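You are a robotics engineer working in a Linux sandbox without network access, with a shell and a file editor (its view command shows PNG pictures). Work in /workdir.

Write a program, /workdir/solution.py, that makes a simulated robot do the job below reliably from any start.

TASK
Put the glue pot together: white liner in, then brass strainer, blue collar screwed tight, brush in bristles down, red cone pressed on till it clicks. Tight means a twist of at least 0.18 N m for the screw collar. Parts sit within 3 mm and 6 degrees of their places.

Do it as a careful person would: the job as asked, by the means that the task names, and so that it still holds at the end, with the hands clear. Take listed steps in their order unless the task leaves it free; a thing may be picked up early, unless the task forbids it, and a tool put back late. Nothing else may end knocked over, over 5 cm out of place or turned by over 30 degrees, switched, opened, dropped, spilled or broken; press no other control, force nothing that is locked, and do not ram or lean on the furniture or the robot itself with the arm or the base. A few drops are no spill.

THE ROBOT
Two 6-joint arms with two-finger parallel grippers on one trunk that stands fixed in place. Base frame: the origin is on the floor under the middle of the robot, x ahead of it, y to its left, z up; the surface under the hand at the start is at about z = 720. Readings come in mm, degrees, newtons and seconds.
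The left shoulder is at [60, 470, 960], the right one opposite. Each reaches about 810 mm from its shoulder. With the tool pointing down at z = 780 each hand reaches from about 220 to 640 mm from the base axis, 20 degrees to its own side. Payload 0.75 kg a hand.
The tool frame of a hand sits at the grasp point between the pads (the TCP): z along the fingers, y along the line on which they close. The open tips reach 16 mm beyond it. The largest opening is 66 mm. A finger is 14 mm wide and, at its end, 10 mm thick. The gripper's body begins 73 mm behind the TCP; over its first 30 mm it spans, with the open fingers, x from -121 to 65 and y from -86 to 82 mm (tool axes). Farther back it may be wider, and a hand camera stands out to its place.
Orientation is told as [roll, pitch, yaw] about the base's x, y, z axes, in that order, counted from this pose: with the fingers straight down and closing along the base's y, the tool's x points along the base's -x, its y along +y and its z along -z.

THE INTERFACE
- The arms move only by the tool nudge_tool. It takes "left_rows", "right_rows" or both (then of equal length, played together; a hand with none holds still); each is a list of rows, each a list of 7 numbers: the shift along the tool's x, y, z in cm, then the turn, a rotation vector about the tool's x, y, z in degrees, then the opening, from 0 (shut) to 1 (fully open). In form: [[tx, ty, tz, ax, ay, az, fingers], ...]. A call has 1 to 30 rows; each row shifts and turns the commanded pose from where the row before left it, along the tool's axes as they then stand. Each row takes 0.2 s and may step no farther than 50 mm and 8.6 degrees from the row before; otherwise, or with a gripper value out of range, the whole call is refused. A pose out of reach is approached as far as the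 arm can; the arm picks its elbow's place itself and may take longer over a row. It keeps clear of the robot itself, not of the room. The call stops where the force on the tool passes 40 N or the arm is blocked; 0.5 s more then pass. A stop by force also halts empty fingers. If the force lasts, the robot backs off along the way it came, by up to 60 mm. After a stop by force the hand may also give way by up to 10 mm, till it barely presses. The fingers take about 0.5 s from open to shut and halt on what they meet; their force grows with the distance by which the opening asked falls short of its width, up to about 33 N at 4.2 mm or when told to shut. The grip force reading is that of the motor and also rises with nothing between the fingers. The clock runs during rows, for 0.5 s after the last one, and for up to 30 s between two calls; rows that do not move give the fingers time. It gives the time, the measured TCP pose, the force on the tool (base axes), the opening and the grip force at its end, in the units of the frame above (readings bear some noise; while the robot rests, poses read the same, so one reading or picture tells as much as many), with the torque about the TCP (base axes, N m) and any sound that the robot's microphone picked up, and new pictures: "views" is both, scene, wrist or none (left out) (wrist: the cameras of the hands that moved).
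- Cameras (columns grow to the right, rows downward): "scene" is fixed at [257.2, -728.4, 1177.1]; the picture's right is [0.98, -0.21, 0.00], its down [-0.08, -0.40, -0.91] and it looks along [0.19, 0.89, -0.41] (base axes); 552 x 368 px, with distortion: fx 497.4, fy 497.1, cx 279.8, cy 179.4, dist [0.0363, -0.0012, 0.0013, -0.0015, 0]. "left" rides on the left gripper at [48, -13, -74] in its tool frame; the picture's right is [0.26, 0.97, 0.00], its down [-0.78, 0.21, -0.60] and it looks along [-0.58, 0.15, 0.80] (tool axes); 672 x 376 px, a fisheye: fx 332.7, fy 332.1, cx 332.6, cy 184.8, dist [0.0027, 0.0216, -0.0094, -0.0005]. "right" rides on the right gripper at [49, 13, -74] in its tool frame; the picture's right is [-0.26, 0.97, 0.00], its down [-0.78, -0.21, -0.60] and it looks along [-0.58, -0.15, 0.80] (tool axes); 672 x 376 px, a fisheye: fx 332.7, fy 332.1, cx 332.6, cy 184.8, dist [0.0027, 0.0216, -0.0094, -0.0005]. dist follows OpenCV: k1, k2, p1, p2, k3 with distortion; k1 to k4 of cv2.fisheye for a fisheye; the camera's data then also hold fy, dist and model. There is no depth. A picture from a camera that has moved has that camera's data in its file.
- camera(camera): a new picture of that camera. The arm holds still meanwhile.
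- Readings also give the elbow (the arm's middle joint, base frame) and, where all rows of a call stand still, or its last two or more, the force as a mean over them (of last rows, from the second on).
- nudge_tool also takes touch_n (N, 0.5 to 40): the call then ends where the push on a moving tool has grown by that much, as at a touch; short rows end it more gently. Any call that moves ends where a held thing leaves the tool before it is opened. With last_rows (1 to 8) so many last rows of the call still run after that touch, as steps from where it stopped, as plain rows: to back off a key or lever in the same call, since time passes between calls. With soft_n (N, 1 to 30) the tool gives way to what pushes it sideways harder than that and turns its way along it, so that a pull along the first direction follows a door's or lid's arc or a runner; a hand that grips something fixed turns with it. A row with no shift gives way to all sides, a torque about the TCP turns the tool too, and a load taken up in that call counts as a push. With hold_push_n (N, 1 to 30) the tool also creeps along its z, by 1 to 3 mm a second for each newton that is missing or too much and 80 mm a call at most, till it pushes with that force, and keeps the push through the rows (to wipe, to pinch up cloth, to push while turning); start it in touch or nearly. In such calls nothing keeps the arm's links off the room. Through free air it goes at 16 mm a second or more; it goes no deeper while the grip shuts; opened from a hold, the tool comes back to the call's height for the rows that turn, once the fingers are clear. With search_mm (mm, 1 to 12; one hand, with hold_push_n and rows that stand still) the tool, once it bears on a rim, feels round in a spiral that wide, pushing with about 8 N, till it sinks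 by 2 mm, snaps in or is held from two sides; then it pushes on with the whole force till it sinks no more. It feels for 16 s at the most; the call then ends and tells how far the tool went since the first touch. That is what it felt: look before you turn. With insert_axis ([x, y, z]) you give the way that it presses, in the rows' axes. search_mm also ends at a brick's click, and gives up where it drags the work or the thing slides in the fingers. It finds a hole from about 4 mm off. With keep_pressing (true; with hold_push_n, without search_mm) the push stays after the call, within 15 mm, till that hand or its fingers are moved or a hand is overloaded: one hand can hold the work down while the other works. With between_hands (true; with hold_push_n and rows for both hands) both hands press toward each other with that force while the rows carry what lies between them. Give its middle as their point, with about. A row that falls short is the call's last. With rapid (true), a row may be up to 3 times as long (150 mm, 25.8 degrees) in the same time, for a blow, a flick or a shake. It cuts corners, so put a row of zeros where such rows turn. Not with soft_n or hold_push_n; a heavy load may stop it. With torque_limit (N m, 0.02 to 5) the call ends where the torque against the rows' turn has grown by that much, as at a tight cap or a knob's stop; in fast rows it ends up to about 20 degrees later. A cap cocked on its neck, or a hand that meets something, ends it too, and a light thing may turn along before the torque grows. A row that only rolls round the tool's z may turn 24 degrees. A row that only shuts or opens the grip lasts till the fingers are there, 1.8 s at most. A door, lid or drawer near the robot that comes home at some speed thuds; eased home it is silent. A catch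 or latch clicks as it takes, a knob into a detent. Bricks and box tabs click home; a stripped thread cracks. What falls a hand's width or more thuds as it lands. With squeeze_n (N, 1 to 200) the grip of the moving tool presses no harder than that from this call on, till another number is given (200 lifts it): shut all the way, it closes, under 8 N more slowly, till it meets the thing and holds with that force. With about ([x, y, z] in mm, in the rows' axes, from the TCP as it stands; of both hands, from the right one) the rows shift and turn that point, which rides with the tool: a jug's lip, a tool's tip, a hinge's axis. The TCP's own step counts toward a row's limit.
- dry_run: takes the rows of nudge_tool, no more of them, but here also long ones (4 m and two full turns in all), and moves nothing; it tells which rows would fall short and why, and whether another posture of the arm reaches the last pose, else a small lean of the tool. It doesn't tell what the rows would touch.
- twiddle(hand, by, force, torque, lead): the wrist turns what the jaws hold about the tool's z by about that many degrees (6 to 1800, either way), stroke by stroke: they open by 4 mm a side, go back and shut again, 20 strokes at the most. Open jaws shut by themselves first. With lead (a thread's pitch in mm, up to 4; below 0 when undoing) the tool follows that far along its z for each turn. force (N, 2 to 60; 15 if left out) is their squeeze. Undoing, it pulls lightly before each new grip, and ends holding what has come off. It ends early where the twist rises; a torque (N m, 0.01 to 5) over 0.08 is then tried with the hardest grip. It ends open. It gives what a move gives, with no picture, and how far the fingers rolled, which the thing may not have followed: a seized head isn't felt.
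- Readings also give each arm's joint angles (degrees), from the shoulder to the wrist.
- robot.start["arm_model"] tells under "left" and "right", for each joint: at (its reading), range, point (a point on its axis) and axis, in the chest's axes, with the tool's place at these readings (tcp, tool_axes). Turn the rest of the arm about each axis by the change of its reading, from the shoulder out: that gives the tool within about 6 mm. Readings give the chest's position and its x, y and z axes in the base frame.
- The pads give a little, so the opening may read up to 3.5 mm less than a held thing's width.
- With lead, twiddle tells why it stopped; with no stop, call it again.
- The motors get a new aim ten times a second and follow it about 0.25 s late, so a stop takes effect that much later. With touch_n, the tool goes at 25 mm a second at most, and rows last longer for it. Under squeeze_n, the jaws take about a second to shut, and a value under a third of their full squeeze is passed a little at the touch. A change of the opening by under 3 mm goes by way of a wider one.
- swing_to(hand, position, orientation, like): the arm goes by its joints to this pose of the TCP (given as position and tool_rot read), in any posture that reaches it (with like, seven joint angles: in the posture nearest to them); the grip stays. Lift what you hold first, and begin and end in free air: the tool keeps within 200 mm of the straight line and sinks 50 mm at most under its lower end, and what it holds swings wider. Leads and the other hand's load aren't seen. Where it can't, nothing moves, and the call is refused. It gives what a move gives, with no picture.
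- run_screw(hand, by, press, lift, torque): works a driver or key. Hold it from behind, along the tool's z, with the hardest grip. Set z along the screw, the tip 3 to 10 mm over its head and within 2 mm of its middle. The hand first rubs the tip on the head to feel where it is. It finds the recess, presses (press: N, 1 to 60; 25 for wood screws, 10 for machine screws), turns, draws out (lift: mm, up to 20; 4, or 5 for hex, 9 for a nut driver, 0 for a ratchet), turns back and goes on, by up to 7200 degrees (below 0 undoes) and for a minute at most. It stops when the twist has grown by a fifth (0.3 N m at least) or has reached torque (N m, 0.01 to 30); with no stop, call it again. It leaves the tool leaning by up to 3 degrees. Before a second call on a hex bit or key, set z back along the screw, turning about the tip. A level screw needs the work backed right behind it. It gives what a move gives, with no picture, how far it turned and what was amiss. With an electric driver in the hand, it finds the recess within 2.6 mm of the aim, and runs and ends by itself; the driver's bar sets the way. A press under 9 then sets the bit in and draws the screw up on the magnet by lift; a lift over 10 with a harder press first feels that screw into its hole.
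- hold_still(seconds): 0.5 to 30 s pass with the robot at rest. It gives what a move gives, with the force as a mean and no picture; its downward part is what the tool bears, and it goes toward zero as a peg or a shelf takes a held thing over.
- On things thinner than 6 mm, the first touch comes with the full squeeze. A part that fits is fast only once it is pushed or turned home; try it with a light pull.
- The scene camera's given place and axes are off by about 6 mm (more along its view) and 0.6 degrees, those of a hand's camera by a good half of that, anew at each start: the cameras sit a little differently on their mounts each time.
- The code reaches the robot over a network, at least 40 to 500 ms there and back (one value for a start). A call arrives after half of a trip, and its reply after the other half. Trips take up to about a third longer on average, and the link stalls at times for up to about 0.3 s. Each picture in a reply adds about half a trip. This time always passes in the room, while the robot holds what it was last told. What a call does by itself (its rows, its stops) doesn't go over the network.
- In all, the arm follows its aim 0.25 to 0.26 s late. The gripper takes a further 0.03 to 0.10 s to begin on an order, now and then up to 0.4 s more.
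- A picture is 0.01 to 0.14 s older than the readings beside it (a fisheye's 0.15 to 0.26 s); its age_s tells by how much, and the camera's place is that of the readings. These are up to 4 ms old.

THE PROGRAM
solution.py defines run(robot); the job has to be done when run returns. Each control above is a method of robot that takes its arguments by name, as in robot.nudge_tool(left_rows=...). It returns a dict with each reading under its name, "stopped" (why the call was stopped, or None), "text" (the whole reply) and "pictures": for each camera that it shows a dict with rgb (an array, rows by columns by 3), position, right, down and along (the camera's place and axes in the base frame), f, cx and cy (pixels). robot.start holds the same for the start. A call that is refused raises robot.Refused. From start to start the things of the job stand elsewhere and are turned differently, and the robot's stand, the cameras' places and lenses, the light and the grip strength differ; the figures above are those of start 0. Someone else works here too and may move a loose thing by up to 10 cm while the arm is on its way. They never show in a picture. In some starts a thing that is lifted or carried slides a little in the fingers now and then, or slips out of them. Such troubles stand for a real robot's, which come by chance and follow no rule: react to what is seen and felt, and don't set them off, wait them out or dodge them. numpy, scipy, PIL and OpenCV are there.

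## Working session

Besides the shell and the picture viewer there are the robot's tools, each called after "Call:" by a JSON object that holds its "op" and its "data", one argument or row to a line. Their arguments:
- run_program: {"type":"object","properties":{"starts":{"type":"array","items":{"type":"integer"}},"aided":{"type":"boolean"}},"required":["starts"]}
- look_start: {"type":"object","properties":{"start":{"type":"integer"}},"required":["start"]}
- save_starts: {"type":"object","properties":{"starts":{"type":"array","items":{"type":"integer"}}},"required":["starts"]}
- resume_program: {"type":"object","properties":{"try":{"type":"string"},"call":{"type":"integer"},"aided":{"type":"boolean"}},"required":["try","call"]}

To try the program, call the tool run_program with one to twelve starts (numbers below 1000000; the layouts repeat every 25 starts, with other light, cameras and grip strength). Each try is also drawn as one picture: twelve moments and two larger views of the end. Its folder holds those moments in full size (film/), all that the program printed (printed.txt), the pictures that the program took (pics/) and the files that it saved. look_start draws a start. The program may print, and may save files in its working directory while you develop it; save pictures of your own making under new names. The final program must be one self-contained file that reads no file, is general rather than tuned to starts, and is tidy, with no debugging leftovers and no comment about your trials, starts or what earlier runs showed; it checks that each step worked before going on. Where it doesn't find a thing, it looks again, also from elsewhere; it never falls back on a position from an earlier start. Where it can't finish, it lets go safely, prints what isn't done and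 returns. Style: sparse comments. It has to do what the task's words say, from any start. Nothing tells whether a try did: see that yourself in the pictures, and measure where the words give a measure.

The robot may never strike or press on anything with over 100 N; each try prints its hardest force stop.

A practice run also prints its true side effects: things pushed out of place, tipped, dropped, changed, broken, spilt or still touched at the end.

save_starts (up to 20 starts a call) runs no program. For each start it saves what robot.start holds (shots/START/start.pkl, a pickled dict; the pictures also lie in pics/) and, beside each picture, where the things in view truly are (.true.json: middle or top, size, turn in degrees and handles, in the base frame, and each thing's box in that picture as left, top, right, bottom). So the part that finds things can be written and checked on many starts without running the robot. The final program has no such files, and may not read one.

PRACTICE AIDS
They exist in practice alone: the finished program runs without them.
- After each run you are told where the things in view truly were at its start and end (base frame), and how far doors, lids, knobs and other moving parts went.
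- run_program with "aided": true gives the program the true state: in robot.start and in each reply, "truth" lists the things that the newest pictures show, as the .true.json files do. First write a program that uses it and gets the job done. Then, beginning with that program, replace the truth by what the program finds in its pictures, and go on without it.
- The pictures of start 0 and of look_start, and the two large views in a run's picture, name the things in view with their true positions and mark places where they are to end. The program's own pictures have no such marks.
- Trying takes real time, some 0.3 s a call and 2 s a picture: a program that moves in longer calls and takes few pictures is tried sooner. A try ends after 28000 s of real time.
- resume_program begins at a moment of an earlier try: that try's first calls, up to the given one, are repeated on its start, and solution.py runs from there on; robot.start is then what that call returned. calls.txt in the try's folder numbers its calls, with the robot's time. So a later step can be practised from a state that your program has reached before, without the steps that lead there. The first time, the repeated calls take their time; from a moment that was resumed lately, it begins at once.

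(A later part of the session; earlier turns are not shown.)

```bash
cd /workdir && cut -c1-420 runs/017_start0/debug.txt | head -150
```

```text
    see #0 s:pot(226,0.91,0.8) s:lin(81,0.95,0.6) s:str(85,0.76,2.5) s:col(137,0.92,1.9) s:bru(64,0.96,4.0) s:con(52,1.00,2.2) r:pot(225,0.80,1.1) r:lin(53,0.92,1.7) r:str(27,0.84,1.0) r:col(160,0.93,2.7) r:bru(83,0.90,2.2) r:con(60,1.00,1.2) l:pot(106,0.83,1.6) l:lin(130,0.87,1.6) l:str(116,0.83,1.3) l:col(95,0.93,1.6) l:bru(80,0.82,1.0)
        pot*[452.7 -94.2 719.1][-0.  0.]
#1 t8.9 nudge l n15  p[ 334.4  305.5 1047.2] F[ 7.1 -3.9  1.6] Tz0.03 op65.9/0.0 
#3 t13.6 nudge l n15  p[378.  204.2 989.6] F[ 7.8 -5.1  1.6] Tz0.04 op65.9/0.1 
    see #4 l:lin(148,0.88,2.1) l:str(123,0.82,1.9)
        pot?[452.6 -93.9 718.7][-0.  0.] T[4.4 2.9 1.8]t0y-86
cam before [ 50.3 -15.5 -77.3]
cam after [ 53.  -15.3 -76.9]
#5 t22.7 nudge l n18  p[366.1 373.2 986.9] F[ 6.2 -1.9  0.6] Tz-0.08 op65.9/0.0 
    see #6 l:pot(170,0.80,1.6) l:lin(135,0.92,1.1) l:str(102,0.81,1.4) l:col(64,0.83,1.5) l:bru(76,0.84,1.3) l:con(27,1.00,1.8)
        pot*[452.1 -91.7 719. ][ 0. -0.] T[4.9 0.8 1.5]t0y-86
#7 t27.9 nudge r n11  p[ 334.  -299.2 1051.6] F[-8.2 -3.1 -3.7] Tz-0.07 op65.9/0.0 
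#9 t32.6 nudge r n15  p[ 373.8 -202.8  988.9] F[7.9 5.8 2.5] Tz-0.03 op65.9/0.1 
    see #10 r:pot(305,0.83,0.6) r:str(112,0.86,1.3) r:col(176,0.92,1.7) r:con(66,1.00,0.7) r:hol(108,0.90,0.7)
        pot*[452.2 -91.8 719. ][-0. -0.] T[4.8 0.8 1.5]t0y-86
cam before [ 50.2  13.6 -73.4]
cam after [ 50.9  14.3 -75.9]
#11 t41.7 nudge r n18  p[ 363.6 -390.5  989.8] F[7.6 1.4 2.5] Tz0.06 op65.9/0.1 
    see #12 r:pot(243,0.88,1.6) r:lin(79,0.81,0.5) r:str(86,0.78,0.9) r:col(157,0.91,1.6) r:bru(64,0.92,3.1) r:con(59,0.98,1.6) r:hol(87,0.88,0.7)
        pot*[454.4 -90.5 719. ][ 0. -0.] T[ 2.6 -0.5  1.5]t0y-86
STEP pick liner
PLAN liner left tilt 35 cost 49 heading 50
#13 t53.5 nudge l n30  p[497.5 183.8 857.7] F[-7.6  6.7  0.9] Tz0.05 op65.9/0.1 
#14 t55.6 nudge l n7  p[497.9 139.3 837.8] F[-6.4  8.3  1.5] Tz0.01 op65.9/0.1 
    see #15 l:lin(301,0.74,1.4)
        pot?[454.  -90.2 719. ][-0. -0.] T[ 3.  -0.7  1.5]t0y-86 | lin*[521.9 186.9 719. ][-0.1 -0. ] T[ 4.1 -1.9  0.8]t0y-6
#16 t59.9 nudge l n10  p[521.5 176.6 813.8] F[ 0.7 -0.7  2.6] Tz0.1 op65.9/0.1 
    miss [2.7 2.5 0.4]
#17 t62.4 nudge l n9  p[523.3 177.2 813.5] F[-7.8  8.4  1.6] Tz-0.13 op65.9/0.1 
    miss [1.5 2.8 0.6]
    see #18 l:lin(362,0.69,1.6)
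        pot?[454.  -90.3 719.2][-0. -0.] T[ 3.  -0.7  1.3]t0y-86 | lin*[522.  186.8 719.3][-0.1 -0. ] T[ 4.1 -1.7  0.5]t0y-6
    miss [1.4 3.7 0.6]
#19 t65.7 nudge l n6  p[525.2 174.6 791.7] F[ 2.5 -2.   1.4] Tz0.06 op65.9/0.1 
    see #20 l:lin(455,0.73,0.2)
        pot?[454.1 -90.3 719.3][-0. -0.] T[ 2.9 -0.7  1.2]t0y-86 | lin*[522.  186.7 719.3][-0.1 -0. ] T[ 4.  -1.7  0.5]t0y-6
    miss [1.6 0.2 0.3]
    miss [1.6 0.2 0.3]
#21 t68.3 nudge l n2  p[524.7 175.1 791.2] F[ 1.4 -1.1  3.3] Tz0.07 op49.5/33.0 
#22 t70.2 nudge l n6  p[526.2 173.2 819.8] F[-0.3 -0.1 -4.6] Tz-0.13 op49.5/32.7 
    see #23 l:lin(451,0.78,2.2)
        pot?[454.1 -90.2 719.4][-0. -0.] T[ 2.9 -0.8  1.1]t0y-86 | lin*[525.1 183.2 748.4][-0.6  0.5] in[38.9  0.2 57. ][-32.8   0.1 -47. ] T[ 4.3 -1.4  0.4]t1y-6
  STATE 23
STEP insert liner left
#24 t78.8 nudge l n30  p[451.6 -94.9 894.7] F[ 1.5 -2.6  2.2] Tz0.0 op49.5/32.7 
    see #25 l:lin(454,0.78,0.4) l:str(53,0.89,1.4) l:col(165,0.86,1.1) l:con(37,0.99,1.0) l:hol(179,0.91,1.4) r:lin(98,0.89,1.2) r:pot(242,0.84,1.3) r:str(39,0.68,1.1) r:col(157,0.92,1.3) r:bru(64,0.91,2.2) r:con(58,1.00,1.6) r:hol(87,0.92,0.7)
        pot*[454.  -89.9 719.2][-0. -0.] T[ 3.  -1.1  1.3]t0y-86 | lin*[456.  -88.1 822.9][-0.3 -0.5] in[38.7  0.2 57.3][-32.8   0.  -47. ] pot[  2.    1.8 103.7] T[ 3.2 -0.5  0.9]t1y-105
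#26 t83.4 nudge l n9  p[449.3 -96.2 873.4] F[-3.8  5.4  1. ] Tz0.0 op49.5/32.7 
    miss [0.6 0.2 0.3]
    see #27 l:lin(454,0.76,0.4) l:str(44,0.90,1.5) l:col(195,0.84,0.9) l:con(30,0.97,2.2) l:hol(187,0.88,1.3) r:lin(95,0.90,1.5) r:pot(216,0.82,1.5) r:str(37,0.72,0.6) r:col(157,0.91,1.2) r:bru(50,0.92,2.1) r:con(58,1.00,1.6) r:hol(87,0.92,1.1)
        pot*[454.  -89.8 719.4][-0. -0.] T[ 3.  -1.2  1.1]t0y-86 | lin*[453.3 -90.  803. ][ 0.2 -0.4] in[38.7  0.2 57.4][-32.8   0.  -46.9] pot[-0.7 -0.2 83.7] T[ 2.6 -0.7  0.8]t0y-106
    miss [0.7 0.3 0.4]
#28 t92.8 nudge l n28 hold_p=4 p[450.2 -98.2 832.1] F[-0.9 -0.4  2.3] Tz0.01 op49.5/32.6 
    seating liner [25.7  2.   0.3]
#29 t98.3 nudge l n6 hold_p=6 search=4 p[449.9 -98.4 825.4] F[-0.6  0.4  3.2] Tz-0.04 op49.5/33.0 ['the left tool went since the first touch: [-0.2, 0.3, -6.4]', 'stopped in row 6 (left hand): it sank and bears again, or is held from two sides; the commanded pose is now the measured one']
    see #30 l:lin(394,0.77,9.3) l:pot(319,0.65,1.7) l:col(240,0.87,2.0) l:hol(208,0.84,1.5) r:lin(61,0.95,1.0) r:pot(201,0.82,2.1) r:str(39,0.71,0.7) r:col(157,0.92,1.4) r:con(58,1.00,1.1) r:hol(87,0.91,1.2)
        pot*[453.9 -90.3 719.1][-0.  0.] T[ 3.1 -0.8  1.4]t0y-86 | lin*[453.7 -90.  754.7][ 0.9 -1.6] in[41.6  0.  55.3][-35.4   0.2 -45.1] pot[-0.2  0.3 35.6] T[ 2.7 -0.   1.1]t2y-105
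    seating liner [18.8  0.3  1.9]
#31 t104.4 nudge l n13  p[448.9 -96.6 893.5] F[  9.  -13.7  -1.7] Tz0.03 op48.1/29.6 
With the liner: the liner does not go in.
STEP insert liner left
#32 t105.9 nudge l n4  p[449.7 -97.3 897.2] F[-7.2 11.2  0.5] Tz-0.02 op48.1/28.8 
    see #33 l:lin(431,0.81,4.7) l:str(27,0.88,1.5) l:col(112,0.82,2.0) l:con(34,0.96,1.2) l:hol(170,0.91,1.0) r:lin(98,0.90,3.5) r:pot(242,0.82,1.1) r:str(39,0.69,0.7) r:col(157,0.92,1.1) r:bru(64,0.89,2.0) r:con(58,1.00,1.3) r:hol(87,0.93,1.1)
        pot*[454.2 -90.3 719.2][-0.  0.] T[ 2.8 -0.8  1.3]t0y-86 | lin*[454.6 -91.2 826.7][ 0.4 -0.5] in[42.1 -0.1 54.7][-36.2   0.1 -44.4] pot[  0.4  -1.  107.5] T[2.1 0.5 0.1]t1y-96
#34 t111.2 nudge l n9  p[449.5 -93.4 874.1] F[ 0.3 -2.4  2. ] Tz0.03 op48.1/29.1 
    miss [3.1 0.4 0.2]
#35 t114.0 nudge l n10  p[446.3 -97.9 871.1] F[ 2.2 -0.3  3.5] Tz0.02 op48.1/29.5 
    miss [2.3 2.7 0.4]
#36 t116.7 nudge l n10  p[448.7 -96.4 874.8] F[ 0.1 -1.3  2.9] Tz-0.02 op48.1/29.0 
    miss [1.  1.1 0.3]
    see #37 l:lin(428,0.81,3.0) l:col(168,0.86,1.3) l:con(31,0.94,1.3) l:hol(190,0.90,1.0) r:lin(96,0.91,1.3) r:pot(216,0.83,1.4) r:str(35,0.70,0.9) r:col(157,0.90,1.4) r:bru(50,0.92,2.3) r:con(58,1.00,1.2) r:hol(87,0.90,0.8)
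        pot*[454.3 -90.2 719.1][-0.   0.1] T[ 2.8 -0.8  1.4]t0y-86 | lin*[453.8 -90.4 803.7][ 0.2 -0. ] in[42.9 -0.  54.4][-36.6   0.2 -44.1] pot[-0.4 -0.2 84.6] T[ 2.  -0.5  1.1]t0y-97
    miss [0.5 0.6 0.2]
#38 t125.7 nudge l n28 hold_p=4 p[448.9 -97.6 815.3] F[-8.2 11.1  7.6] Tz0.01 op48.1/29.3 
    seating liner [8.6 1.1 0.4]
    see #39 l:lin(355,0.77,0.7) l:pot(356,0.65,1.0) l:col(245,0.87,1.8) l:hol(214,0.87,1.4) r:lin(57,0.90,1.8) r:pot(185,0.81,1.8) r:str(42,0.74,1.3) r:col(157,0.91,1.4) r:con(58,1.00,1.2) r:hol(87,0.92,1.1)
        pot*[454.1 -90.4 719.1][-0.1  0.1] T[ 3.  -0.6  1.4]t0y-86 | lin*[454.5 -91.2 744.5][ 0.3 -0. ] in[43.  -0.  54.3][-36.6   0.2 -44.1] pot[ 0.4 -0.7 25.3] T[ 2.3 -0.8  1.3]t1y-97
    seating liner [8.5 0.9 0.4]
#40 t130.1 nudge l n2  p[449.2 -98.2 815.8] F[ 2.8 -5.3 -0.8] Tz0.07 op66.1/0.2 
#41 t132.0 nudge l n6  p[449.5 -96.9 841.4] F[ 1.4 -2.2 -4.6] Tz0.02 op66.1/0.0 
    see #42 r:pot(195,0.88,1.5) r:lin(73,0.93,1.2) r:str(42,0.76,1.1) r:col(157,0.90,1.3) r:con(58,1.00,0.9) r:hol(87,0.92,1.0) s:pot(182,0.87,1.9) s:lin(52,0.98,0.8) s:col(137,0.92,1.4) s:con(52,1.00,1.8) s:hol(84,0.89,1.1)
        pot*[454.  -90.4 719.1][-0.1  0.1] T[ 3.  -0.7  1.4]t0y-86 | lin*[453.9 -90.2 736.2][-0.3 -0.3] at[-0.1  0.2 17.1] T[ 3.2 -0.7  0.6]t0y-96
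  STATE 42
  STATE 42
STEP pick strainer
PLAN strainer left tilt 35 cost 48 heading -70
#43 t139.7 nudge l n17  p[520.9  96.1 830.9] F[0.8 0.  2.8] Tz-0.11 op66.1/0.0 
    see #44 l:pot(185,0.66,1.2) l:str(288,0.88,0.9) l:bru(131,0.95,2.2) l:con(27,0.99,2.6) l:hol(91,0.73,0.9)
        pot*[454.3 -90.5 719.5][-0.1  0.1] T[ 2.7 -0.5  1. ]t0y-86 | lin?[454.2 -90.3 736.6][-0.3 -0.3] at[-0.1  0.2 17.1] T[ 2.9 -0.5  0.2]t0y-96 | str*[536.4  60.9 719.4][-0.  0.] T[ 2.7 -0.9  0.9]t0y-27
#45 t144.5 nudge l n13  p[534.3  55.4 810.2] F[-1.   0.8  2.5] Tz-0.08 op66.1/0.1 
    miss [1.1 1.6 0.2]
    see #46 l:pot(226,0.67,1.3) l:str(339,0.86,0.9) l:hol(109,0.80,1.3)
        pot*[454.4 -90.7 719.6][-0.1  0.1] T[ 2.6 -0.3  0.9]t0y-86 | lin?[454.4 -90.5 736.7][-0.3 -0.3] at[-0.1  0.2 17.1] T[ 2.8 -0.3  0.1]t0y-96 | str*[536.6  60.8 719.5][-0.1  0. ] T[ 2.5 -0.8  0.8]t0y-27
    miss [1.2 2.3 0.2]
#47 t147.9 nudge l n6  p[532.6  55.9 787.6] F[-4.   2.9  3.3] Tz-0.07 op66.1/0.0 
    see #48 l:pot(178,0.74,0.9) l:str(432,0.86,1.1) l:con(29,0.97,2.9) l:hol(87,0.75,0.9)
        pot*[454.5 -90.7 719.6][-0.1  0.1] T[ 2.5 -0.3  0.9]t0y-86 | lin?[454.4 -90.5 736.8][-0.3 -0.3] at[-0.1  0.2 17.1] T[ 2.8 -0.3  0. ]t0y-96 | str*[536.6  60.9 719.6][-0.1  0. ] T[ 2.4 -0.9  0.7]t0y-27
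    miss [2.2 1.1 0.4]
    miss [2.2 1.1 0.4]
#49 t150.8 nudge l n2  p[533.7  54.5 788.2] F[ 0.7 -1.   1.8] Tz-0.12 op47.2/32.9 
#50 t152.7 nudge l n6  p[534.6  55.7 815.1] F[ 2.  -1.1 -5. ] Tz-0.03 op47.2/33.3 
    see #51 l:str(406,0.90,1.3) l:pot(299,0.75,1.3)
        pot*[454.6 -90.7 719.7][-0.1  0.1] T[ 2.5 -0.3  0.8]t0y-86 | lin?[454.5 -90.5 736.8][-0.3 -0.3] at[-0.1  0.2 17.1] T[ 2.7 -0.3 -0. ]t0y-96 | str*[537.7  61.1 747.4][-0.9 -0.1] in[40.1  1.4 57.1][-32.9  -0.9 -46.9] T[ 2.9 -1.1 -0.1]t1y-27
  STATE 51
STEP insert strainer left
#52 t157.4 nudge l n19  p[528.7  33.4 907. ] F[ 7.7 -6.7  0. ] Tz0.0 op0.0/25.7 ['stopped in row 12 (left hand): the held thing left the tool; the commanded pose is now the measured one']
With the strainer: stopped in row 12 (left hand): the held thing left the tool; the commanded pose is now the measured one.
With the strainer: the strainer has slipped out.
STEP find strainer
    see #53 l:pot(129,0.96,1.5) l:lin(153,0.84,0.8) l:str(98,0.91,0.2) l:col(106,0.91,2.0) l:con(65,1.00,1.3) l:hol(170,0.90,1.7) r:pot(193,0.87,2.0) r:lin(85,0.91,1.1) r:str(55,0.73,1.6) r:col(157,0.91,1.0) r:bru(64,0.88,2.9) r:con(58,1.00,1.3) r:hol(87,0.90,1.2) s:pot(183,0.86,1.8) s:lin(55,0.98,0.7) s:col(137,0.93,1.3) s:con(52,1.00,1.7) s:hol(84,0.86,1.1)
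        pot*[454.6 -90.7 719.9][-0.1  0.1] T[ 2.5 -0.4  0.6]t0y-86 | lin*[454.5 -90.2 736.7][-0.2 -0.2] at[-0.   0.5 16.8] T[ 2.6 -0.7  0.1]t0y-96 | str*[649.7 147.4 737.7][ 52.3 -22.8] T[ -3.4 -13.5   1. ]t84y27
STEP pick strainer
With the strainer: no hand can bring the strainer to the pot.
STEP pick strainer
With the strainer: no hand can bring the strainer to the pot.
STEP pick strainer
With the strainer: no hand can bring the strainer to the pot.
STEP pick strainer
With the strainer: no hand can bring the strainer to the pot.
STEP pick strainer
With the strainer: no hand can bring the strainer to the pot.
STEP pick strainer
With the strainer: no hand can bring the strainer to the pot.
Traceback (most recent call last):
  File "solution.py", line 1637, in run
    globals().get('_experiment', _run)(spy)
    ~~~~~~~~~~~~~~~~~~~~~~~~~~~~~~~~~~^^^^^
  File "solution.py", line 1519, in run
    job.fit(name)
    ~~~~~~~^^^^^^
  File "solution.py", line 1508, in fit
    raise GiveUp(f"the {name} does not get into its place")
<run_path>.GiveUp: the strainer does not get into its place

real 237 cpu 50 calls 53
```

View /workdir/runs/017_start0/film.png

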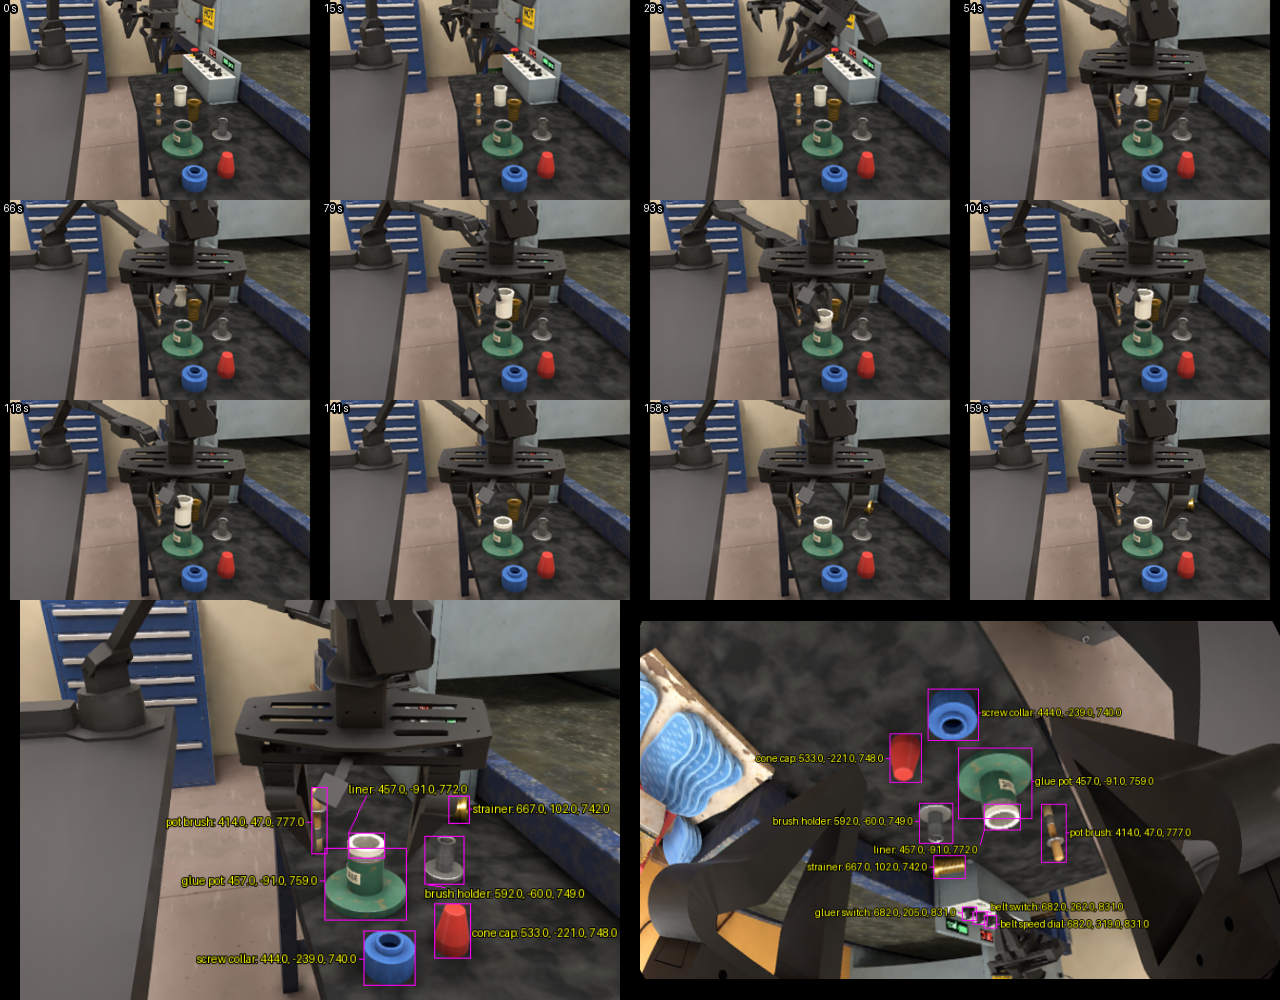

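```bash
cd /workdir && grep -v "^    see\|^        " runs/017_start2/debug.txt | cut -c1-260 | sed -n '10,330p'
```

```text
#11 t42.2 nudge r n19  p[ 356.5 -371.1  987.7] F[7.2 0.9 1.1] Tz0.09 op66.0/0.0 
STEP pick liner
PLAN liner left tilt 0 cost 0 heading -30
#13 t51.6 nudge l n18  p[426.8 247.6 837.5] F[-8.2  4.2 -0.7] Tz-0.05 op66.3/0.1 
#15 t55.9 nudge l n9  p[423.3 250.9 812.9] F[0.9 0.  2.6] Tz-0.03 op66.3/0.0 
    miss [1.4 1.7 0.2]
    miss [1.6 1.8 0.2]
#17 t59.8 nudge l n6  p[424.  251.7 791.2] F[-1.4  1.3  2.6] Tz-0.02 op66.3/0.1 
    miss [1.3 0.6 0.2]
    miss [1.3 0.6 0.2]
#19 t62.8 nudge l n2  p[424.8 251.9 790.7] F[ 2.  -1.8  7.7] Tz-0.06 op48.4/28.9 
#20 t64.8 nudge l n6  p[425.7 251.8 813.5] F[-1.2  0.6 -5.7] Tz-0.04 op48.4/28.8 
  STATE 21
STEP insert liner left
#22 t70.6 nudge l n17  p[404.8  95.2 899.7] F[-8.6  9.7 -2.4] Tz0.02 op48.4/28.8 
#24 t76.0 nudge l n9  p[407.6  95.2 876.4] F[ 1.6 -1.9  3.3] Tz-0.02 op48.4/28.8 
    miss [2.1 0.8 0.4]
#25 t78.6 nudge l n9  p[405.9  96.7 874.9] F[ 1.4 -1.1  2.7] Tz-0.03 op48.4/28.8 
    miss [1.8 0.7 0.5]
#26 t81.2 nudge l n9  p[406.1  95.1 876. ] F[ 2.3 -1.9  2.6] Tz-0.01 op48.4/29.5 
    miss [0.8 0.4 0.4]
    miss [0.8 0.  0.3]
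#28 t90.2 nudge l n28 hold_p=4 p[405.7  94.8 842.4] F[ 2.5 -1.1  3.9] Tz0.0 op48.4/29.0 
    seating liner [34.   1.1  0.3]
#29 t110.4 nudge l n6 hold_p=6 search=4 p[404.1  96.5 815.3] F[-2.4  7.2  7.3] Tz0.01 op48.3/28.4 ['the left tool went since the first touch: [-1.4, 1.8, -0.1]']
    seating liner [6.2 0.2 1.2]
#31 t115.4 nudge l n2  p[404.1  96.5 815.2] F[ 2.1 -1.9  0.5] Tz0.05 op66.3/0.1 
#32 t117.4 nudge l n6  p[398.   95.  836.2] F[-1.2  1.3 -4.2] Tz-0.03 op66.3/0.1 
  STATE 33
  STATE 33
STEP pick strainer
PLAN strainer left tilt 5 cost 8 heading 0
#34 t126.7 nudge l n15  p[548.8 239.4 835.4] F[ 1.8 -0.7  4.5] Tz0.05 op66.3/0.1 
#36 t130.8 nudge l n9  p[554.  237.3 812.9] F[ 2.4 -1.3  3.6] Tz-0.01 op66.3/0.1 
    miss [2.2 1.3 0.2]
#37 t133.4 nudge l n9  p[556.5 238.5 815.2] F[ 3.2 -0.9  3. ] Tz-0.03 op66.3/0.0 
    miss [0.8 0.9 0.2]
    miss [0.4 0.  0.1]
#39 t136.8 nudge l n6  p[556.1 237.1 792.5] F[ 3.4 -0.7  3.2] Tz0.01 op66.3/0.0 
    miss [1.7 0.5 0.4]
    miss [1.7 0.5 0.4]
#41 t139.5 nudge l n2  p[555.8 237.1 791.6] F[ 2.2 -0.3  7.1] Tz-0.02 op47.0/29.1 
#42 t141.4 nudge l n6  p[555.6 237.3 815.1] F[-0.1  0.  -4.7] Tz-0.03 op47.0/29.1 
  STATE 43
STEP insert strainer left
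#44 t146.9 nudge l n16  p[409.5  97.4 909.7] F[ 9.7 -9.  -0.5] Tz0.02 op47.0/29.1 
#46 t151.8 nudge l n9  p[407.   94.5 890.1] F[ 2.8 -1.8  2.8] Tz-0.03 op47.0/28.5 
    miss [1.7 3.4 0.7]
#47 t154.7 nudge l n10  p[406.5  94.9 886.5] F[ 1.5 -0.4  2.1] Tz-0.01 op47.0/29.0 
    miss [0.2 0.2 0.2]
    miss [0.7 0.6 0.1]
#49 t163.8 nudge l n28 hold_p=4 p[405.7  94.4 825.6] F[0.3 1.  4.2] Tz-0.02 op47.0/28.3 
    seating strainer [7.  1.6 0.2]
    seating strainer [6.9 1.2 0.1]
#51 t168.0 nudge l n2  p[405.2  94.1 825.8] F[ 0.6 -1.8  0.7] Tz-0.02 op66.4/0.1 
#52 t170.0 nudge l n6  p[402.2  95.8 854.5] F[-0.2  0.9 -4.6] Tz0.02 op66.4/0.2 
  STATE 53
  STATE 53
STEP pick collar
PLAN collar right tilt 25 cost 40 heading 70
#54 t180.5 nudge l n22  p[359.8 394.3 994.1] F[ 7.6 -1.3  0.6] Tz0.04 op66.4/0.0 
#55 t185.6 nudge r n21  p[ 449.7 -134.6  801.3] F[-4.4 -4.1  2.3] Tz0.1 op66.0/0.1 
#57 t190.3 nudge r n11  p[ 461.  -112.8  782.2] F[0.7 0.  2. ] Tz0.05 op66.0/0.1 
    miss [1.6 1.  0.2]
#58 t192.9 nudge r n9  p[ 462. -110.  783.] F[1.5 1.1 2.5] Tz0.08 op66.0/0.0 
    miss [1.5 0.2 0.1]
    miss [1.5 0.8 0.2]
#60 t197.0 nudge r n9  p[ 463.  -110.6  745.5] F[-5.2 -3.2  2.8] Tz0.09 op66.0/0.0 
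    miss [1.5 1.8 0.1]
    miss [1.5 1.8 0.1]
#62 t199.7 nudge r n2  p[ 464.6 -110.1  745.8] F[-6.8 -4.4  3. ] Tz-0.07 op58.0/29.0 
#63 t201.7 nudge r n6  p[ 461.4 -112.   768.2] F[ 6.2  5.7 -5.1] Tz-0.05 op58.0/28.7 
  STATE 64
STEP insert collar right
#65 t209.8 nudge r n26  p[409.8  94.4 872.2] F[ -8.3 -15.   -1.9] Tz-0.01 op58.0/29.1 
#67 t215.8 nudge r n9  p[404.1  94.7 849.4] F[1.2 1.8 2.9] Tz0.01 op58.0/29.6 
    miss [1.5 0.7 0.4]
#68 t218.8 nudge r n11  p[406.8  95.  848.1] F[0.5 2.  2.4] Tz0.01 op58.0/29.1 
    miss [1.2 0.6 0.1]
    miss [1.1 1.3 0.1]
#70 t226.2 nudge r n17 hold_p=4 p[404.9  96.  821.9] F[-0.2  0.   6.5] Tz-0.03 op58.0/29.1 
    seating collar [6.1 0.7 0.5]
    seating collar [6.  0.4 0.2]
#72 t230.1 nudge r n2  p[403.6  94.8 820.3] F[-6.3 -8.3  0.5] Tz-0.01 op66.0/0.1 
#73 t232.1 nudge r n6  p[404.3  95.  854.7] F[-0.2 -0.3 -4.5] Tz-0.01 op66.0/0.1 
  STATE 74
STEP stroke left
    seating collar [5.8 0.3 0.4]
#75 t241.3 nudge r n30  p[ 370.2 -357.5  987.7] F[6.8 1.6 0.6] Tz-0.09 op66.0/0.1 
#76 t243.2 nudge r n6  p[ 351.1 -371.6  985.8] F[7.5 2.4 0.4] Tz-0.07 op66.0/0.2 
#77 t250.2 nudge l n30  p[426.9 204.9 929.2] F[-7.1  5.2 -0.5] Tz-0.01 op66.4/0.1 
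#78 t254.1 nudge l n16  p[403.3  94.  872.2] F[-8.3  9.2  0. ] Tz-0.01 op66.4/0.0 
#79 t256.7 nudge l n9  p[402.6  96.4 849.2] F[ 1.8 -1.2  2.6] Tz-0.02 op66.4/0.1 
    miss [1.2 0.9 0.3]
#80 t259.3 nudge l n9  p[404.1  97.5 849.9] F[ 1.9 -1.6  3.1] Tz-0.08 op66.4/0.0 
    miss [0.8 0.1 0.2]
    miss [1.  0.9 0.3]
#82 t263.3 nudge l n7  p[403.7  95.9 823.4] F[ 2.1 -1.9  3.2] Tz0.0 op66.4/0.1 
#83 t264.7 nudge l n2  p[404.2  96.2 823.2] F[ 5.5 -4.4  9.6] Tz-0.02 op58.3/29.2 
#84 t271.4 nudge l n30 hold_p=8 torque=0.2 p[404.9  96.7 821.2] F[-0.7  3.1 12.4] Tz0.01 op58.3/29.0 
#85 t273.6 nudge l n2  p[404.8  96.8 821.2] F[ 1.1 -0.5 -0.4] Tz0.03 op66.0/0.0 
#86 t275.8 nudge l n7  p[401.6  97.9 846. ] F[-0.8  1.1 -5.1] Tz0.04 op66.0/0.1 
    seating collar [4.4 0.2 0.3]
  STATE 87
STEP stroke left
    seating collar [4.4 0.2 0.3]
#88 t285.0 nudge l n30  p[404.5  96.  888.4] F[0.5 0.6 1.7] Tz-0.03 op66.0/0.1 
#89 t291.7 nudge l n30  p[404.9  96.1 888. ] F[-4.8  4.3 -0.8] Tz0.0 op66.0/0.0 
#90 t293.5 nudge l n5  p[405.5  96.8 875.3] F[ 1.8 -1.3  3.6] Tz-0.04 op66.0/0.0 
#91 t295.9 nudge l n8  p[401.7  96.  848.1] F[ 2.5 -2.1  2.6] Tz-0.03 op66.0/0.0 
    miss [2.6 0.7 0.3]
#92 t298.5 nudge l n9  p[405.   96.6 849.6] F[ 2.2 -1.3  3.8] Tz-0.03 op66.0/0.1 
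    miss [0.9 0.8 0.1]
    miss [0.9 0.3 0.2]
#94 t302.8 nudge l n7  p[404.4  96.2 820.7] F[ 2.2 -1.1  3. ] Tz-0.02 op66.0/0.0 
#95 t304.6 nudge l n2  p[404.4  96.3 820.4] F[-2.   2.2  6.8] Tz-0.06 op58.2/29.0 
#96 t311.4 nudge l n30 hold_p=8 torque=0.2 p[404.9  96.6 818.4] F[-1.6  4.2 11.3] Tz0.04 op58.2/29.2 
#97 t313.6 nudge l n2  p[404.8  96.8 818.5] F[ 1.2 -2.  -0.1] Tz0.01 op65.9/0.0 
#98 t315.8 nudge l n7  p[401.8  99.1 842.4] F[-0.4  1.9 -4.8] Tz0.04 op65.9/0.1 
    seating collar [2.8 0.2 0.3]
  STATE 99
STEP stroke left
    seating collar [2.8 0.2 0.3]
#100 t325.1 nudge l n30  p[403.3  95.4 885.3] F[-6.   7.2  0.1] Tz-0.04 op65.9/0.0 
#101 t331.8 nudge l n30  p[405.6  93.5 886.2] F[-4.2  4.2 -0.1] Tz-0.04 op65.9/0.1 
#102 t333.5 nudge l n5  p[404.5  94.8 874.5] F[ 2.4 -1.8  3.8] Tz-0.01 op65.9/0.1 
#103 t336.1 nudge l n9  p[403.7  97.4 848.2] F[ 2.4 -1.7  2.4] Tz0.0 op65.9/0.0 
    miss [0.8 1.  0.3]
    miss [1.1 0.4 0.2]
#105 t340.5 nudge l n7  p[403.8  96.3 818.4] F[-2.   1.7  2.9] Tz-0.04 op65.9/0.1 
#106 t342.3 nudge l n2  p[404.6  96.7 818.3] F[-1.1  2.   7. ] Tz0.04 op58.3/29.1 
#107 t348.3 nudge l n26 hold_p=8 torque=0.2 p[404.7  96.8 816.6] F[-6.8  9.2  5.4] Tz0.03 op58.3/29.1 
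#108 t351.6 nudge l n13 hold_p=8 torque=0.2 p[404.8  96.6 816.3] F[-6.   7.2  8.2] Tz0.02 op58.3/28.5 
#109 t353.8 nudge l n2  p[404.7  96.7 816.3] F[ 1.7 -1.1  0.1] Tz0.0 op66.0/0.1 
#110 t356.0 nudge l n7  p[404.2  97.1 843.6] F[-0.8  1.6 -4.8] Tz0.02 op66.0/0.1 
    seating collar [1.  0.2 0.2]
  STATE 111
STEP stroke left
    seating collar [1.  0.2 0.2]
#112 t365.1 nudge l n30  p[402.5  97.6 885.5] F[ 4.6 -6.  -2. ] Tz-0.01 op66.0/0.1 
#113 t371.8 nudge l n30  p[402.4  97.1 885.9] F[ 5.  -4.6 -0.8] Tz-0.01 op66.0/0.2 
#114 t373.6 nudge l n5  p[402.2  96.9 873. ] F[ 2.  -1.9  2.9] Tz-0.06 op66.0/0.1 
#115 t376.1 nudge l n9  p[405.3  95.9 845.2] F[ 2.1 -1.3  2.6] Tz-0.05 op66.0/0.2 
    miss [1.1 0.2 0.3]
#116 t378.7 nudge l n9  p[406.1  96.7 845.1] F[ 2.2 -1.2  3.3] Tz-0.05 op66.0/0.1 
    miss [1.7 0.3 0.2]
#117 t381.3 nudge l n9  p[403.6  97.1 845.4] F[ 1.1 -0.9  3.3] Tz-0.03 op66.0/0.0 
    miss [1.  0.  0.1]
    miss [1.4 0.6 0.1]
#119 t385.7 nudge l n7  p[404.4  95.6 819.3] F[ 2.7 -1.1  3. ] Tz-0.04 op66.0/0.0 
#120 t387.0 nudge l n2  p[404.7  95.9 818.8] F[-2.7  1.8  8.2] Tz-0.05 op58.5/29.3 
#121 t393.8 nudge l n30 hold_p=8 torque=0.2 p[403.9  96.6 818. ] F[-3.1  2.1 11.7] Tz0.05 op58.5/29.3 
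#122 t398.4 nudge l n30 hold_p=8 torque=0.2 p[404.5  97.4 817.8] F[ 1.1 -1.   2.2] Tz-0.33 op58.5/28.6 ['stopped in row 19 (left hand): the torque grew by the amount asked; the commanded pose is now the measured one']
#123 t399.5 nudge l n2 hold_p=8 p[404.5  97.4 817.8] F[0.  1.6 8.8] Tz-0.09 op58.5/29.4 
#124 t400.7 nudge l n2 hold_p=8 p[404.6  97.3 817.7] F[-1.1  2.9 11.7] Tz0.1 op58.5/28.7 
#125 t401.8 nudge l n2 hold_p=8 p[404.6  97.3 817.7] F[-3.   2.5 10.6] Tz0.3 op58.5/29.4 
#126 t403.0 nudge l n2 hold_p=8 p[404.6  97.3 817.7] F[-2.9  3.6 11.6] Tz0.36 op58.5/28.6 
#127 t404.1 nudge l n2 hold_p=8 p[404.6  97.3 817.7] F[-1.7  2.6 11.6] Tz0.44 op58.5/28.4 
#128 t406.3 nudge l n2  p[404.5  97.4 817.8] F[ 0.5 -1.7 -0.5] Tz0.05 op66.0/0.0 
#129 t408.5 nudge l n7  p[404.4  97.5 850.9] F[ 0.5  0.6 -4.9] Tz0.0 op66.0/0.0 
    seating collar [0.1 0.1 0.1]
  STATE 130
STEP pick brush
PLAN brush right tilt 30 cost 41 heading 30
#131 t417.7 nudge l n23  p[367.3 396.7 988. ] F[ 7.  -1.5  0.3] Tz0.07 op66.0/0.2 
#132 t422.7 nudge r n21  p[ 526.7 -121.9  865.3] F[-5.5 -5.   2.8] Tz-0.04 op36.2/0.1 
#134 t427.5 nudge r n13  p[ 554.2 -102.4  853.7] F[-2.  -2.2  2.1] Tz-0.01 op36.2/0.0 
    miss [1.8 3.5 0.5]
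#135 t430.1 nudge r n9  p[ 557.2 -103.1  858. ] F[1.6 0.7 3. ] Tz-0.04 op36.2/0.0 
    miss [1.6 0.8 0.1]
    miss [1.5 0.6 0.1]
#137 t433.9 nudge r n8  p[ 555.7 -101.7  823.5] F[2.  1.2 2.2] Tz-0.01 op36.2/0.1 
    miss [0.8 0.5 0.2]
    miss [0.8 0.5 0.2]
#139 t436.8 nudge r n2  p[ 555.8 -101.7  822.2] F[1.4 0.9 5.7] Tz-0.01 op14.4/28.8 
#140 t438.8 nudge r n6  p[556.3 -98.9 853. ] F[ 4.7  3.3 -3.8] Tz0.01 op14.4/29.3 
  STATE 141
STEP insert brush right
#142 t445.0 nudge r n19  p[409.7  94.2 956.8] F[ -8.1 -14.8  -3.7] Tz0.01 op14.4/29.2 
#144 t450.3 nudge r n11  p[404.6  91.6 941.3] F[ 9.7 14.4  1.1] Tz-0.03 op14.4/29.0 
    miss [0.8 2.6 0.1]
    miss [0.8 2.9 0. ]
#146 t456.3 nudge r n13  p[402.5  90.3 875. ] F[1.4 1.6 4. ] Tz-0.03 op14.4/29.2 
#147 t458.9 nudge r n9  p[405.2  92.1 858.8] F[2.1 2.2 2.9] Tz0.04 op14.4/29.2 
    miss [1.3 0.3 0.1]
#148 t461.6 nudge r n10  p[405.4  92.5 858.5] F[1.8 1.3 2.3] Tz0.05 op14.4/28.8 
    miss [1.3 0.6 0.3]
#149 t464.6 nudge r n11  p[404.5  92.8 860.1] F[1.7 1.1 2.7] Tz0.02 op14.4/28.9 
    miss [0.6 1.  0.4]
    miss [0.9 0.1 0.4]
#151 t470.0 nudge r n11 hold_p=2 p[404.7  93.8 854.3] F[-2.6 -4.2  3.6] Tz0.01 op14.4/28.8 
    seating brush [0.7 1.3 0.1]
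#153 t474.4 nudge r n2  p[405.   93.4 854.3] F[-0.6 -1.3 -0.4] Tz0.0 op35.6/0.0 
#154 t476.4 nudge r n6  p[403.1  92.4 884.7] F[-1.3 -1.  -4.3] Tz0.0 op35.6/0.2 
  STATE 155
  STATE 155
STEP pick cone
PLAN cone right tilt 30 cost 48 heading 50
#156 t487.5 nudge r n23  p[429.3 -41.6 818.5] F[2.  1.1 3.1] Tz-0.08 op61.6/0.0 
#158 t492.4 nudge r n13  p[454.6 -13.6 797.2] F[ 1.  -0.8  2.9] Tz-0.01 op61.6/0.0 
    miss [0.8 2.5 0.5]
    miss [1.1 2.6 0.4]
#160 t497.1 nudge r n12  p[455.7 -10.9 744.7] F[-4.6 -5.3  2.8] Tz0.03 op61.6/0.0 
    miss [2.4 1.7 0.6]
    miss [2.4 1.7 0.6]
#162 t500.0 nudge r n2  p[456.4  -9.7 744.4] F[-6.1 -4.9  2.5] Tz0.01 op40.1/29.0 
#163 t502.0 nudge r n6  p[454.8 -12.  769.4] F[ 6.7  7.3 -4.7] Tz-0.02 op40.1/29.1 
  STATE 164
STEP insert cone right
#165 t508.8 nudge r n21  p[407.9  96.2 918. ] F[-5.1 -8.6 -2. ] Tz-0.01 op40.1/28.8 
#167 t513.7 nudge r n9  p[404.5  94.9 893.4] F[-2.5 -3.3  0.6] Tz0.0 op40.1/29.1 
    miss [1.3 2.4 0.2]
    miss [1.4 2.8 0.3]
#169 t517.7 nudge r n5  p[405.3  95.4 880.6] F[1.1 0.9 3.5] Tz0.01 op40.1/29.2 
#170 t520.1 nudge r n8  p[407.2  95.7 860. ] F[0.5 0.5 3. ] Tz-0.02 op40.1/28.6 
    miss [1.7 0.  0.1]
#171 t522.8 nudge r n10  p[405.8  94.6 861. ] F[1.8 2.2 2.7] Tz0.02 op40.1/28.6 
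    miss [0.9 1.  0.2]
    miss [0.7 0.7 0.2]
#173 t528.4 nudge r n11 hold_p=5 p[405.6  96.6 845.4] F[-1.2 -2.6  9.3] Tz0.01 op40.1/29.0 
    seating cone [1.6 1.6 0.9]
#175 t532.6 nudge r n2  p[403.9  95.7 838.3] F[1.  1.6 2. ] Tz0.0 op61.7/0.1 
#176 t534.5 nudge r n6  p[403.3  94.7 869. ] F[-0.8  1.2 -4.2] Tz-0.01 op61.7/0.0 
  STATE 177
STEP push_home cone left
    seating cone [1.8 0.1 0.3]
#178 t543.7 nudge r n30  p[ 371.8 -362.2  989. ] F[7.5 1.8 0. ] Tz-0.07 op61.7/0.1 
#179 t545.5 nudge r n5  p[ 358.1 -373.3  988. ] F[6.4 1.1 0.5] Tz-0.11 op61.7/0.0 
#180 t550.9 nudge l n23  p[395.5  95.2 934.3] F[-8.3  9.7 -3. ] Tz-0.01 op9.5/0.0 
#181 t553.5 nudge l n9  p[404.6  95.3 901.8] F[ 1.5 -1.5  3.2] Tz-0.06 op9.5/0.1 
    miss [1.4 0.4 0.3]
#182 t556.3 nudge l n10  p[403.7  97.6 903.2] F[ 2.5 -1.7  3.6] Tz-0.03 op9.5/0.0 
    miss [1.2 1.  0.3]
    miss [1.4 0.7 0.4]
#184 t562.2 nudge l n16 hold_p=15 p[403.9  96.8 894.1] F[ 1.   0.6 18. ] Tz-0.04 op9.4/0.0 ['heard: snap']
#185 t564.4 nudge l n7  p[401.1  98.6 916.7] F[-0.9  1.8 -5.6] Tz0.01 op9.5/0.2 
  STATE 186
STEP push_home cone left
    seating cone [0.6 0.5 0.2]
#187 t568.4 nudge l n3  p[404.   96.  926.8] F[-7.7 10.5 -2.1] Tz-0.02 op9.5/0.0 
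#188 t571.0 nudge l n9  p[403.8  94.3 900.1] F[ 1.9 -0.5  3.1] Tz-0.02 op9.5/0.0 
    miss [2.1 0.8 0.1]
#189 t573.6 nudge l n9  p[404.7  97.8 901.7] F[ 2.4 -2.1  4.2] Tz0.05 op9.5/0.1 
    miss [1.6 0.8 0.2]
#190 t576.4 nudge l n10  p[404.3  96.3 900.2] F[ 3.3 -1.7  3.3] Tz-0.04 op9.5/0.2 
    miss [0.3 0.7 0.4]
    miss [0.1 1.  0.3]
#192 t582.3 nudge l n16 hold_p=15 p[404.   95.5 894.4] F[ 0.1  1.5 18.4] Tz-0.04 op9.4/0.1 
#193 t584.4 nudge l n7  p[402.1  97.3 914.7] F[-0.9  0.5 -4.8] Tz-0.01 op9.5/0.0 
  STATE 194
STEP push_home cone left
    seating cone [0.6 0.5 0.2]
#195 t588.6 nudge l n4  p[402.8  95.7 926.5] F[-2.3  1.2 -4.4] Tz0.02 op9.5/0.0 
#196 t591.2 nudge l n9  p[405.5  96.4 901.9] F[ 2.5 -0.9  2.3] Tz-0.05 op9.5/0.0 
    miss [1.4 0.9 0.5]
#197 t594.0 nudge l n10  p[405.1  94.8 901.5] F[ 2.6 -1.4  3.7] Tz-0.05 op9.5/0.0 
    miss [1.7 0.5 0.1]
#198 t596.5 nudge l n9  p[403.6  96.3 901.8] F[ 2.  -2.6  3.3] Tz-0.03 op9.5/0.1 
    miss [0.5 0.8 0.1]
    miss [0.8 0.4 0.1]
#200 t602.5 nudge l n16 hold_p=15 p[403.8  96.  894.1] F[ 0.8  1.5 17.8] Tz0.03 op9.5/0.1 
#201 t604.7 nudge l n7  p[401.3  97.5 915.2] F[-0.3  1.  -4.8] Tz-0.03 op9.5/0.1 
  STATE 202
STEP push_home cone left
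    seating cone [0.7 0.5 0.2]
#203 t609.2 nudge l n4  p[403.5  94.5 926.5] F[ 0.8 -1.9 -4.2] Tz0.04 op9.5/0.0 
#204 t611.8 nudge l n9  p[404.6  97.3 902.8] F[ 2.3 -2.7  4.5] Tz-0.03 op9.5/0.1 
    miss [1.2 1.8 0.3]
#205 t614.6 nudge l n10  p[403.7  95.7 900.7] F[ 2.9 -3.   3.3] Tz0.03 op9.5/0.0 
    miss [0.7 0.3 0.2]
    miss [0.8 0.8 0.3]
#207 t620.8 nudge l n16 hold_p=15 p[403.9  95.1 894.2] F[ 0.5 -0.1 19.2] Tz0.01 op9.4/0.1 
#208 t623.0 nudge l n7  p[401.7  96.  916. ] F[-2.1  1.9 -4.8] Tz0.01 op9.5/0.0 
  STATE 209
STEP push_home cone left
    seating cone [0.6 0.5 0.3]
#210 t626.9 nudge l n4  p[402.6  96.1 924.1] F[ 0.   0.7 -4.9] Tz0.0 op9.5/0.0 
#211 t629.5 nudge l n9  p[406.1  95.2 903.7] F[ 1.3 -1.9  3.5] Tz-0.02 op9.5/0.1 
    miss [2.1 2.6 0.2]
#212 t632.1 nudge l n9  p[405.1  96.3 901.5] F[ 2.4 -2.2  3.8] Tz-0.03 op9.5/0.0 
    miss [0.8 0.4 0.1]
    miss [0.7 0.2 0.2]
#214 t638.1 nudge l n16 hold_p=15 p[405.   95.3 894.1] F[ 0.   1.2 18.7] Tz-0.04 op9.4/0.1 
#215 t640.3 nudge l n7  p[401.7  97.1 916.4] F[-0.8  0.6 -6.1] Tz0.0 op9.5/0.1 
  STATE 216
STEP push_home cone left
    seating cone [0.5 0.5 0.2]
#217 t644.6 nudge l n4  p[403.4  95.9 924.7] F[-1.1  0.9 -4.9] Tz0.02 op9.5/0.1 
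#218 t647.2 nudge l n9  p[406.5  95.  903. ] F[ 1.1 -0.4  3.1] Tz-0.02 op9.5/0.0 
    miss [2.5 2.1 0.1]
#219 t649.8 nudge l n9  p[404.7  96.4 900.3] F[ 2.2 -1.6  3.2] Tz-0.03 op9.5/0.0 
    miss [0.6 0.6 0.3]
    miss [0.5 1.  0.3]
#221 t655.8 nudge l n16 hold_p=15 p[405.1  95.4 894.1] F[-0.4  1.3 18.2] Tz-0.06 op9.5/0.2 
#222 t657.9 nudge l n7  p[402.9  96.5 914.5] F[-0.5  1.3 -5.8] Tz-0.02 op9.7/0.1 
  STATE 223
STEP push_home cone left
    seating cone [0.5 0.4 0.2]
#224 t662.2 nudge l n4  p[403.1  95.9 926. ] F[-1.4  1.1 -5.1] Tz0.06 op9.7/0.0 
#225 t664.9 nudge l n9  p[405.9  95.3 902.6] F[ 2.5 -1.7  3.5] Tz-0.02 op9.7/0.1 
    miss [1.8 1.6 0.1]
#226 t667.4 nudge l n9  p[404.3  95.7 901. ] F[ 1.9 -0.5  3.4] Tz0.0 op9.7/0.1 
    miss [0.3 0.  0.2]
    miss [0.4 0.9 0.1]
#228 t673.5 nudge l n16 hold_p=15 p[404.4  95.5 894.1] F[-1.9  1.7 17.6] Tz0.04 op9.7/0.2 
#229 t675.7 nudge l n7  p[402.7  96.2 916.2] F[ 1.5 -0.7 -4.6] Tz0.01 op9.7/0.1 
  STATE 230
STEP push_home cone left
    seating cone [0.5 0.4 0.2]
#231 t679.7 nudge l n4  p[403.5  95.8 924.9] F[-1.   1.2 -5.8] Tz0.01 op9.7/0.0 
#232 t682.2 nudge l n9  p[405.6  96.  901.8] F[ 1.5 -1.5  3.6] Tz-0.02 op9.7/0.0 
    miss [1.1 0.9 0.2]
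    miss [1.1 0.7 0.2]
#234 t688.2 nudge l n16 hold_p=15 p[405.8  95.2 894.1] F[ 0.1  1.6 18.7] Tz-0.06 op9.6/0.1 
#235 t690.4 nudge l n7  p[403.2  96.7 916. ] F[-0.3  0.7 -4.3] Tz-0.01 op9.7/0.0 
  STATE 236
STEP push_home cone left
    seating cone [0.4 0.3 0.2]
#237 t694.7 nudge l n4  p[404.3  95.8 927.1] F[ 5.5 -4.7 -2.2] Tz0.0 op9.7/0.0 
#238 t697.3 nudge l n9  p[404.9  95.6 900.2] F[ 1.8 -2.8  3. ] Tz-0.02 op9.7/0.0 
    miss [0.6 0.6 0.2]
```

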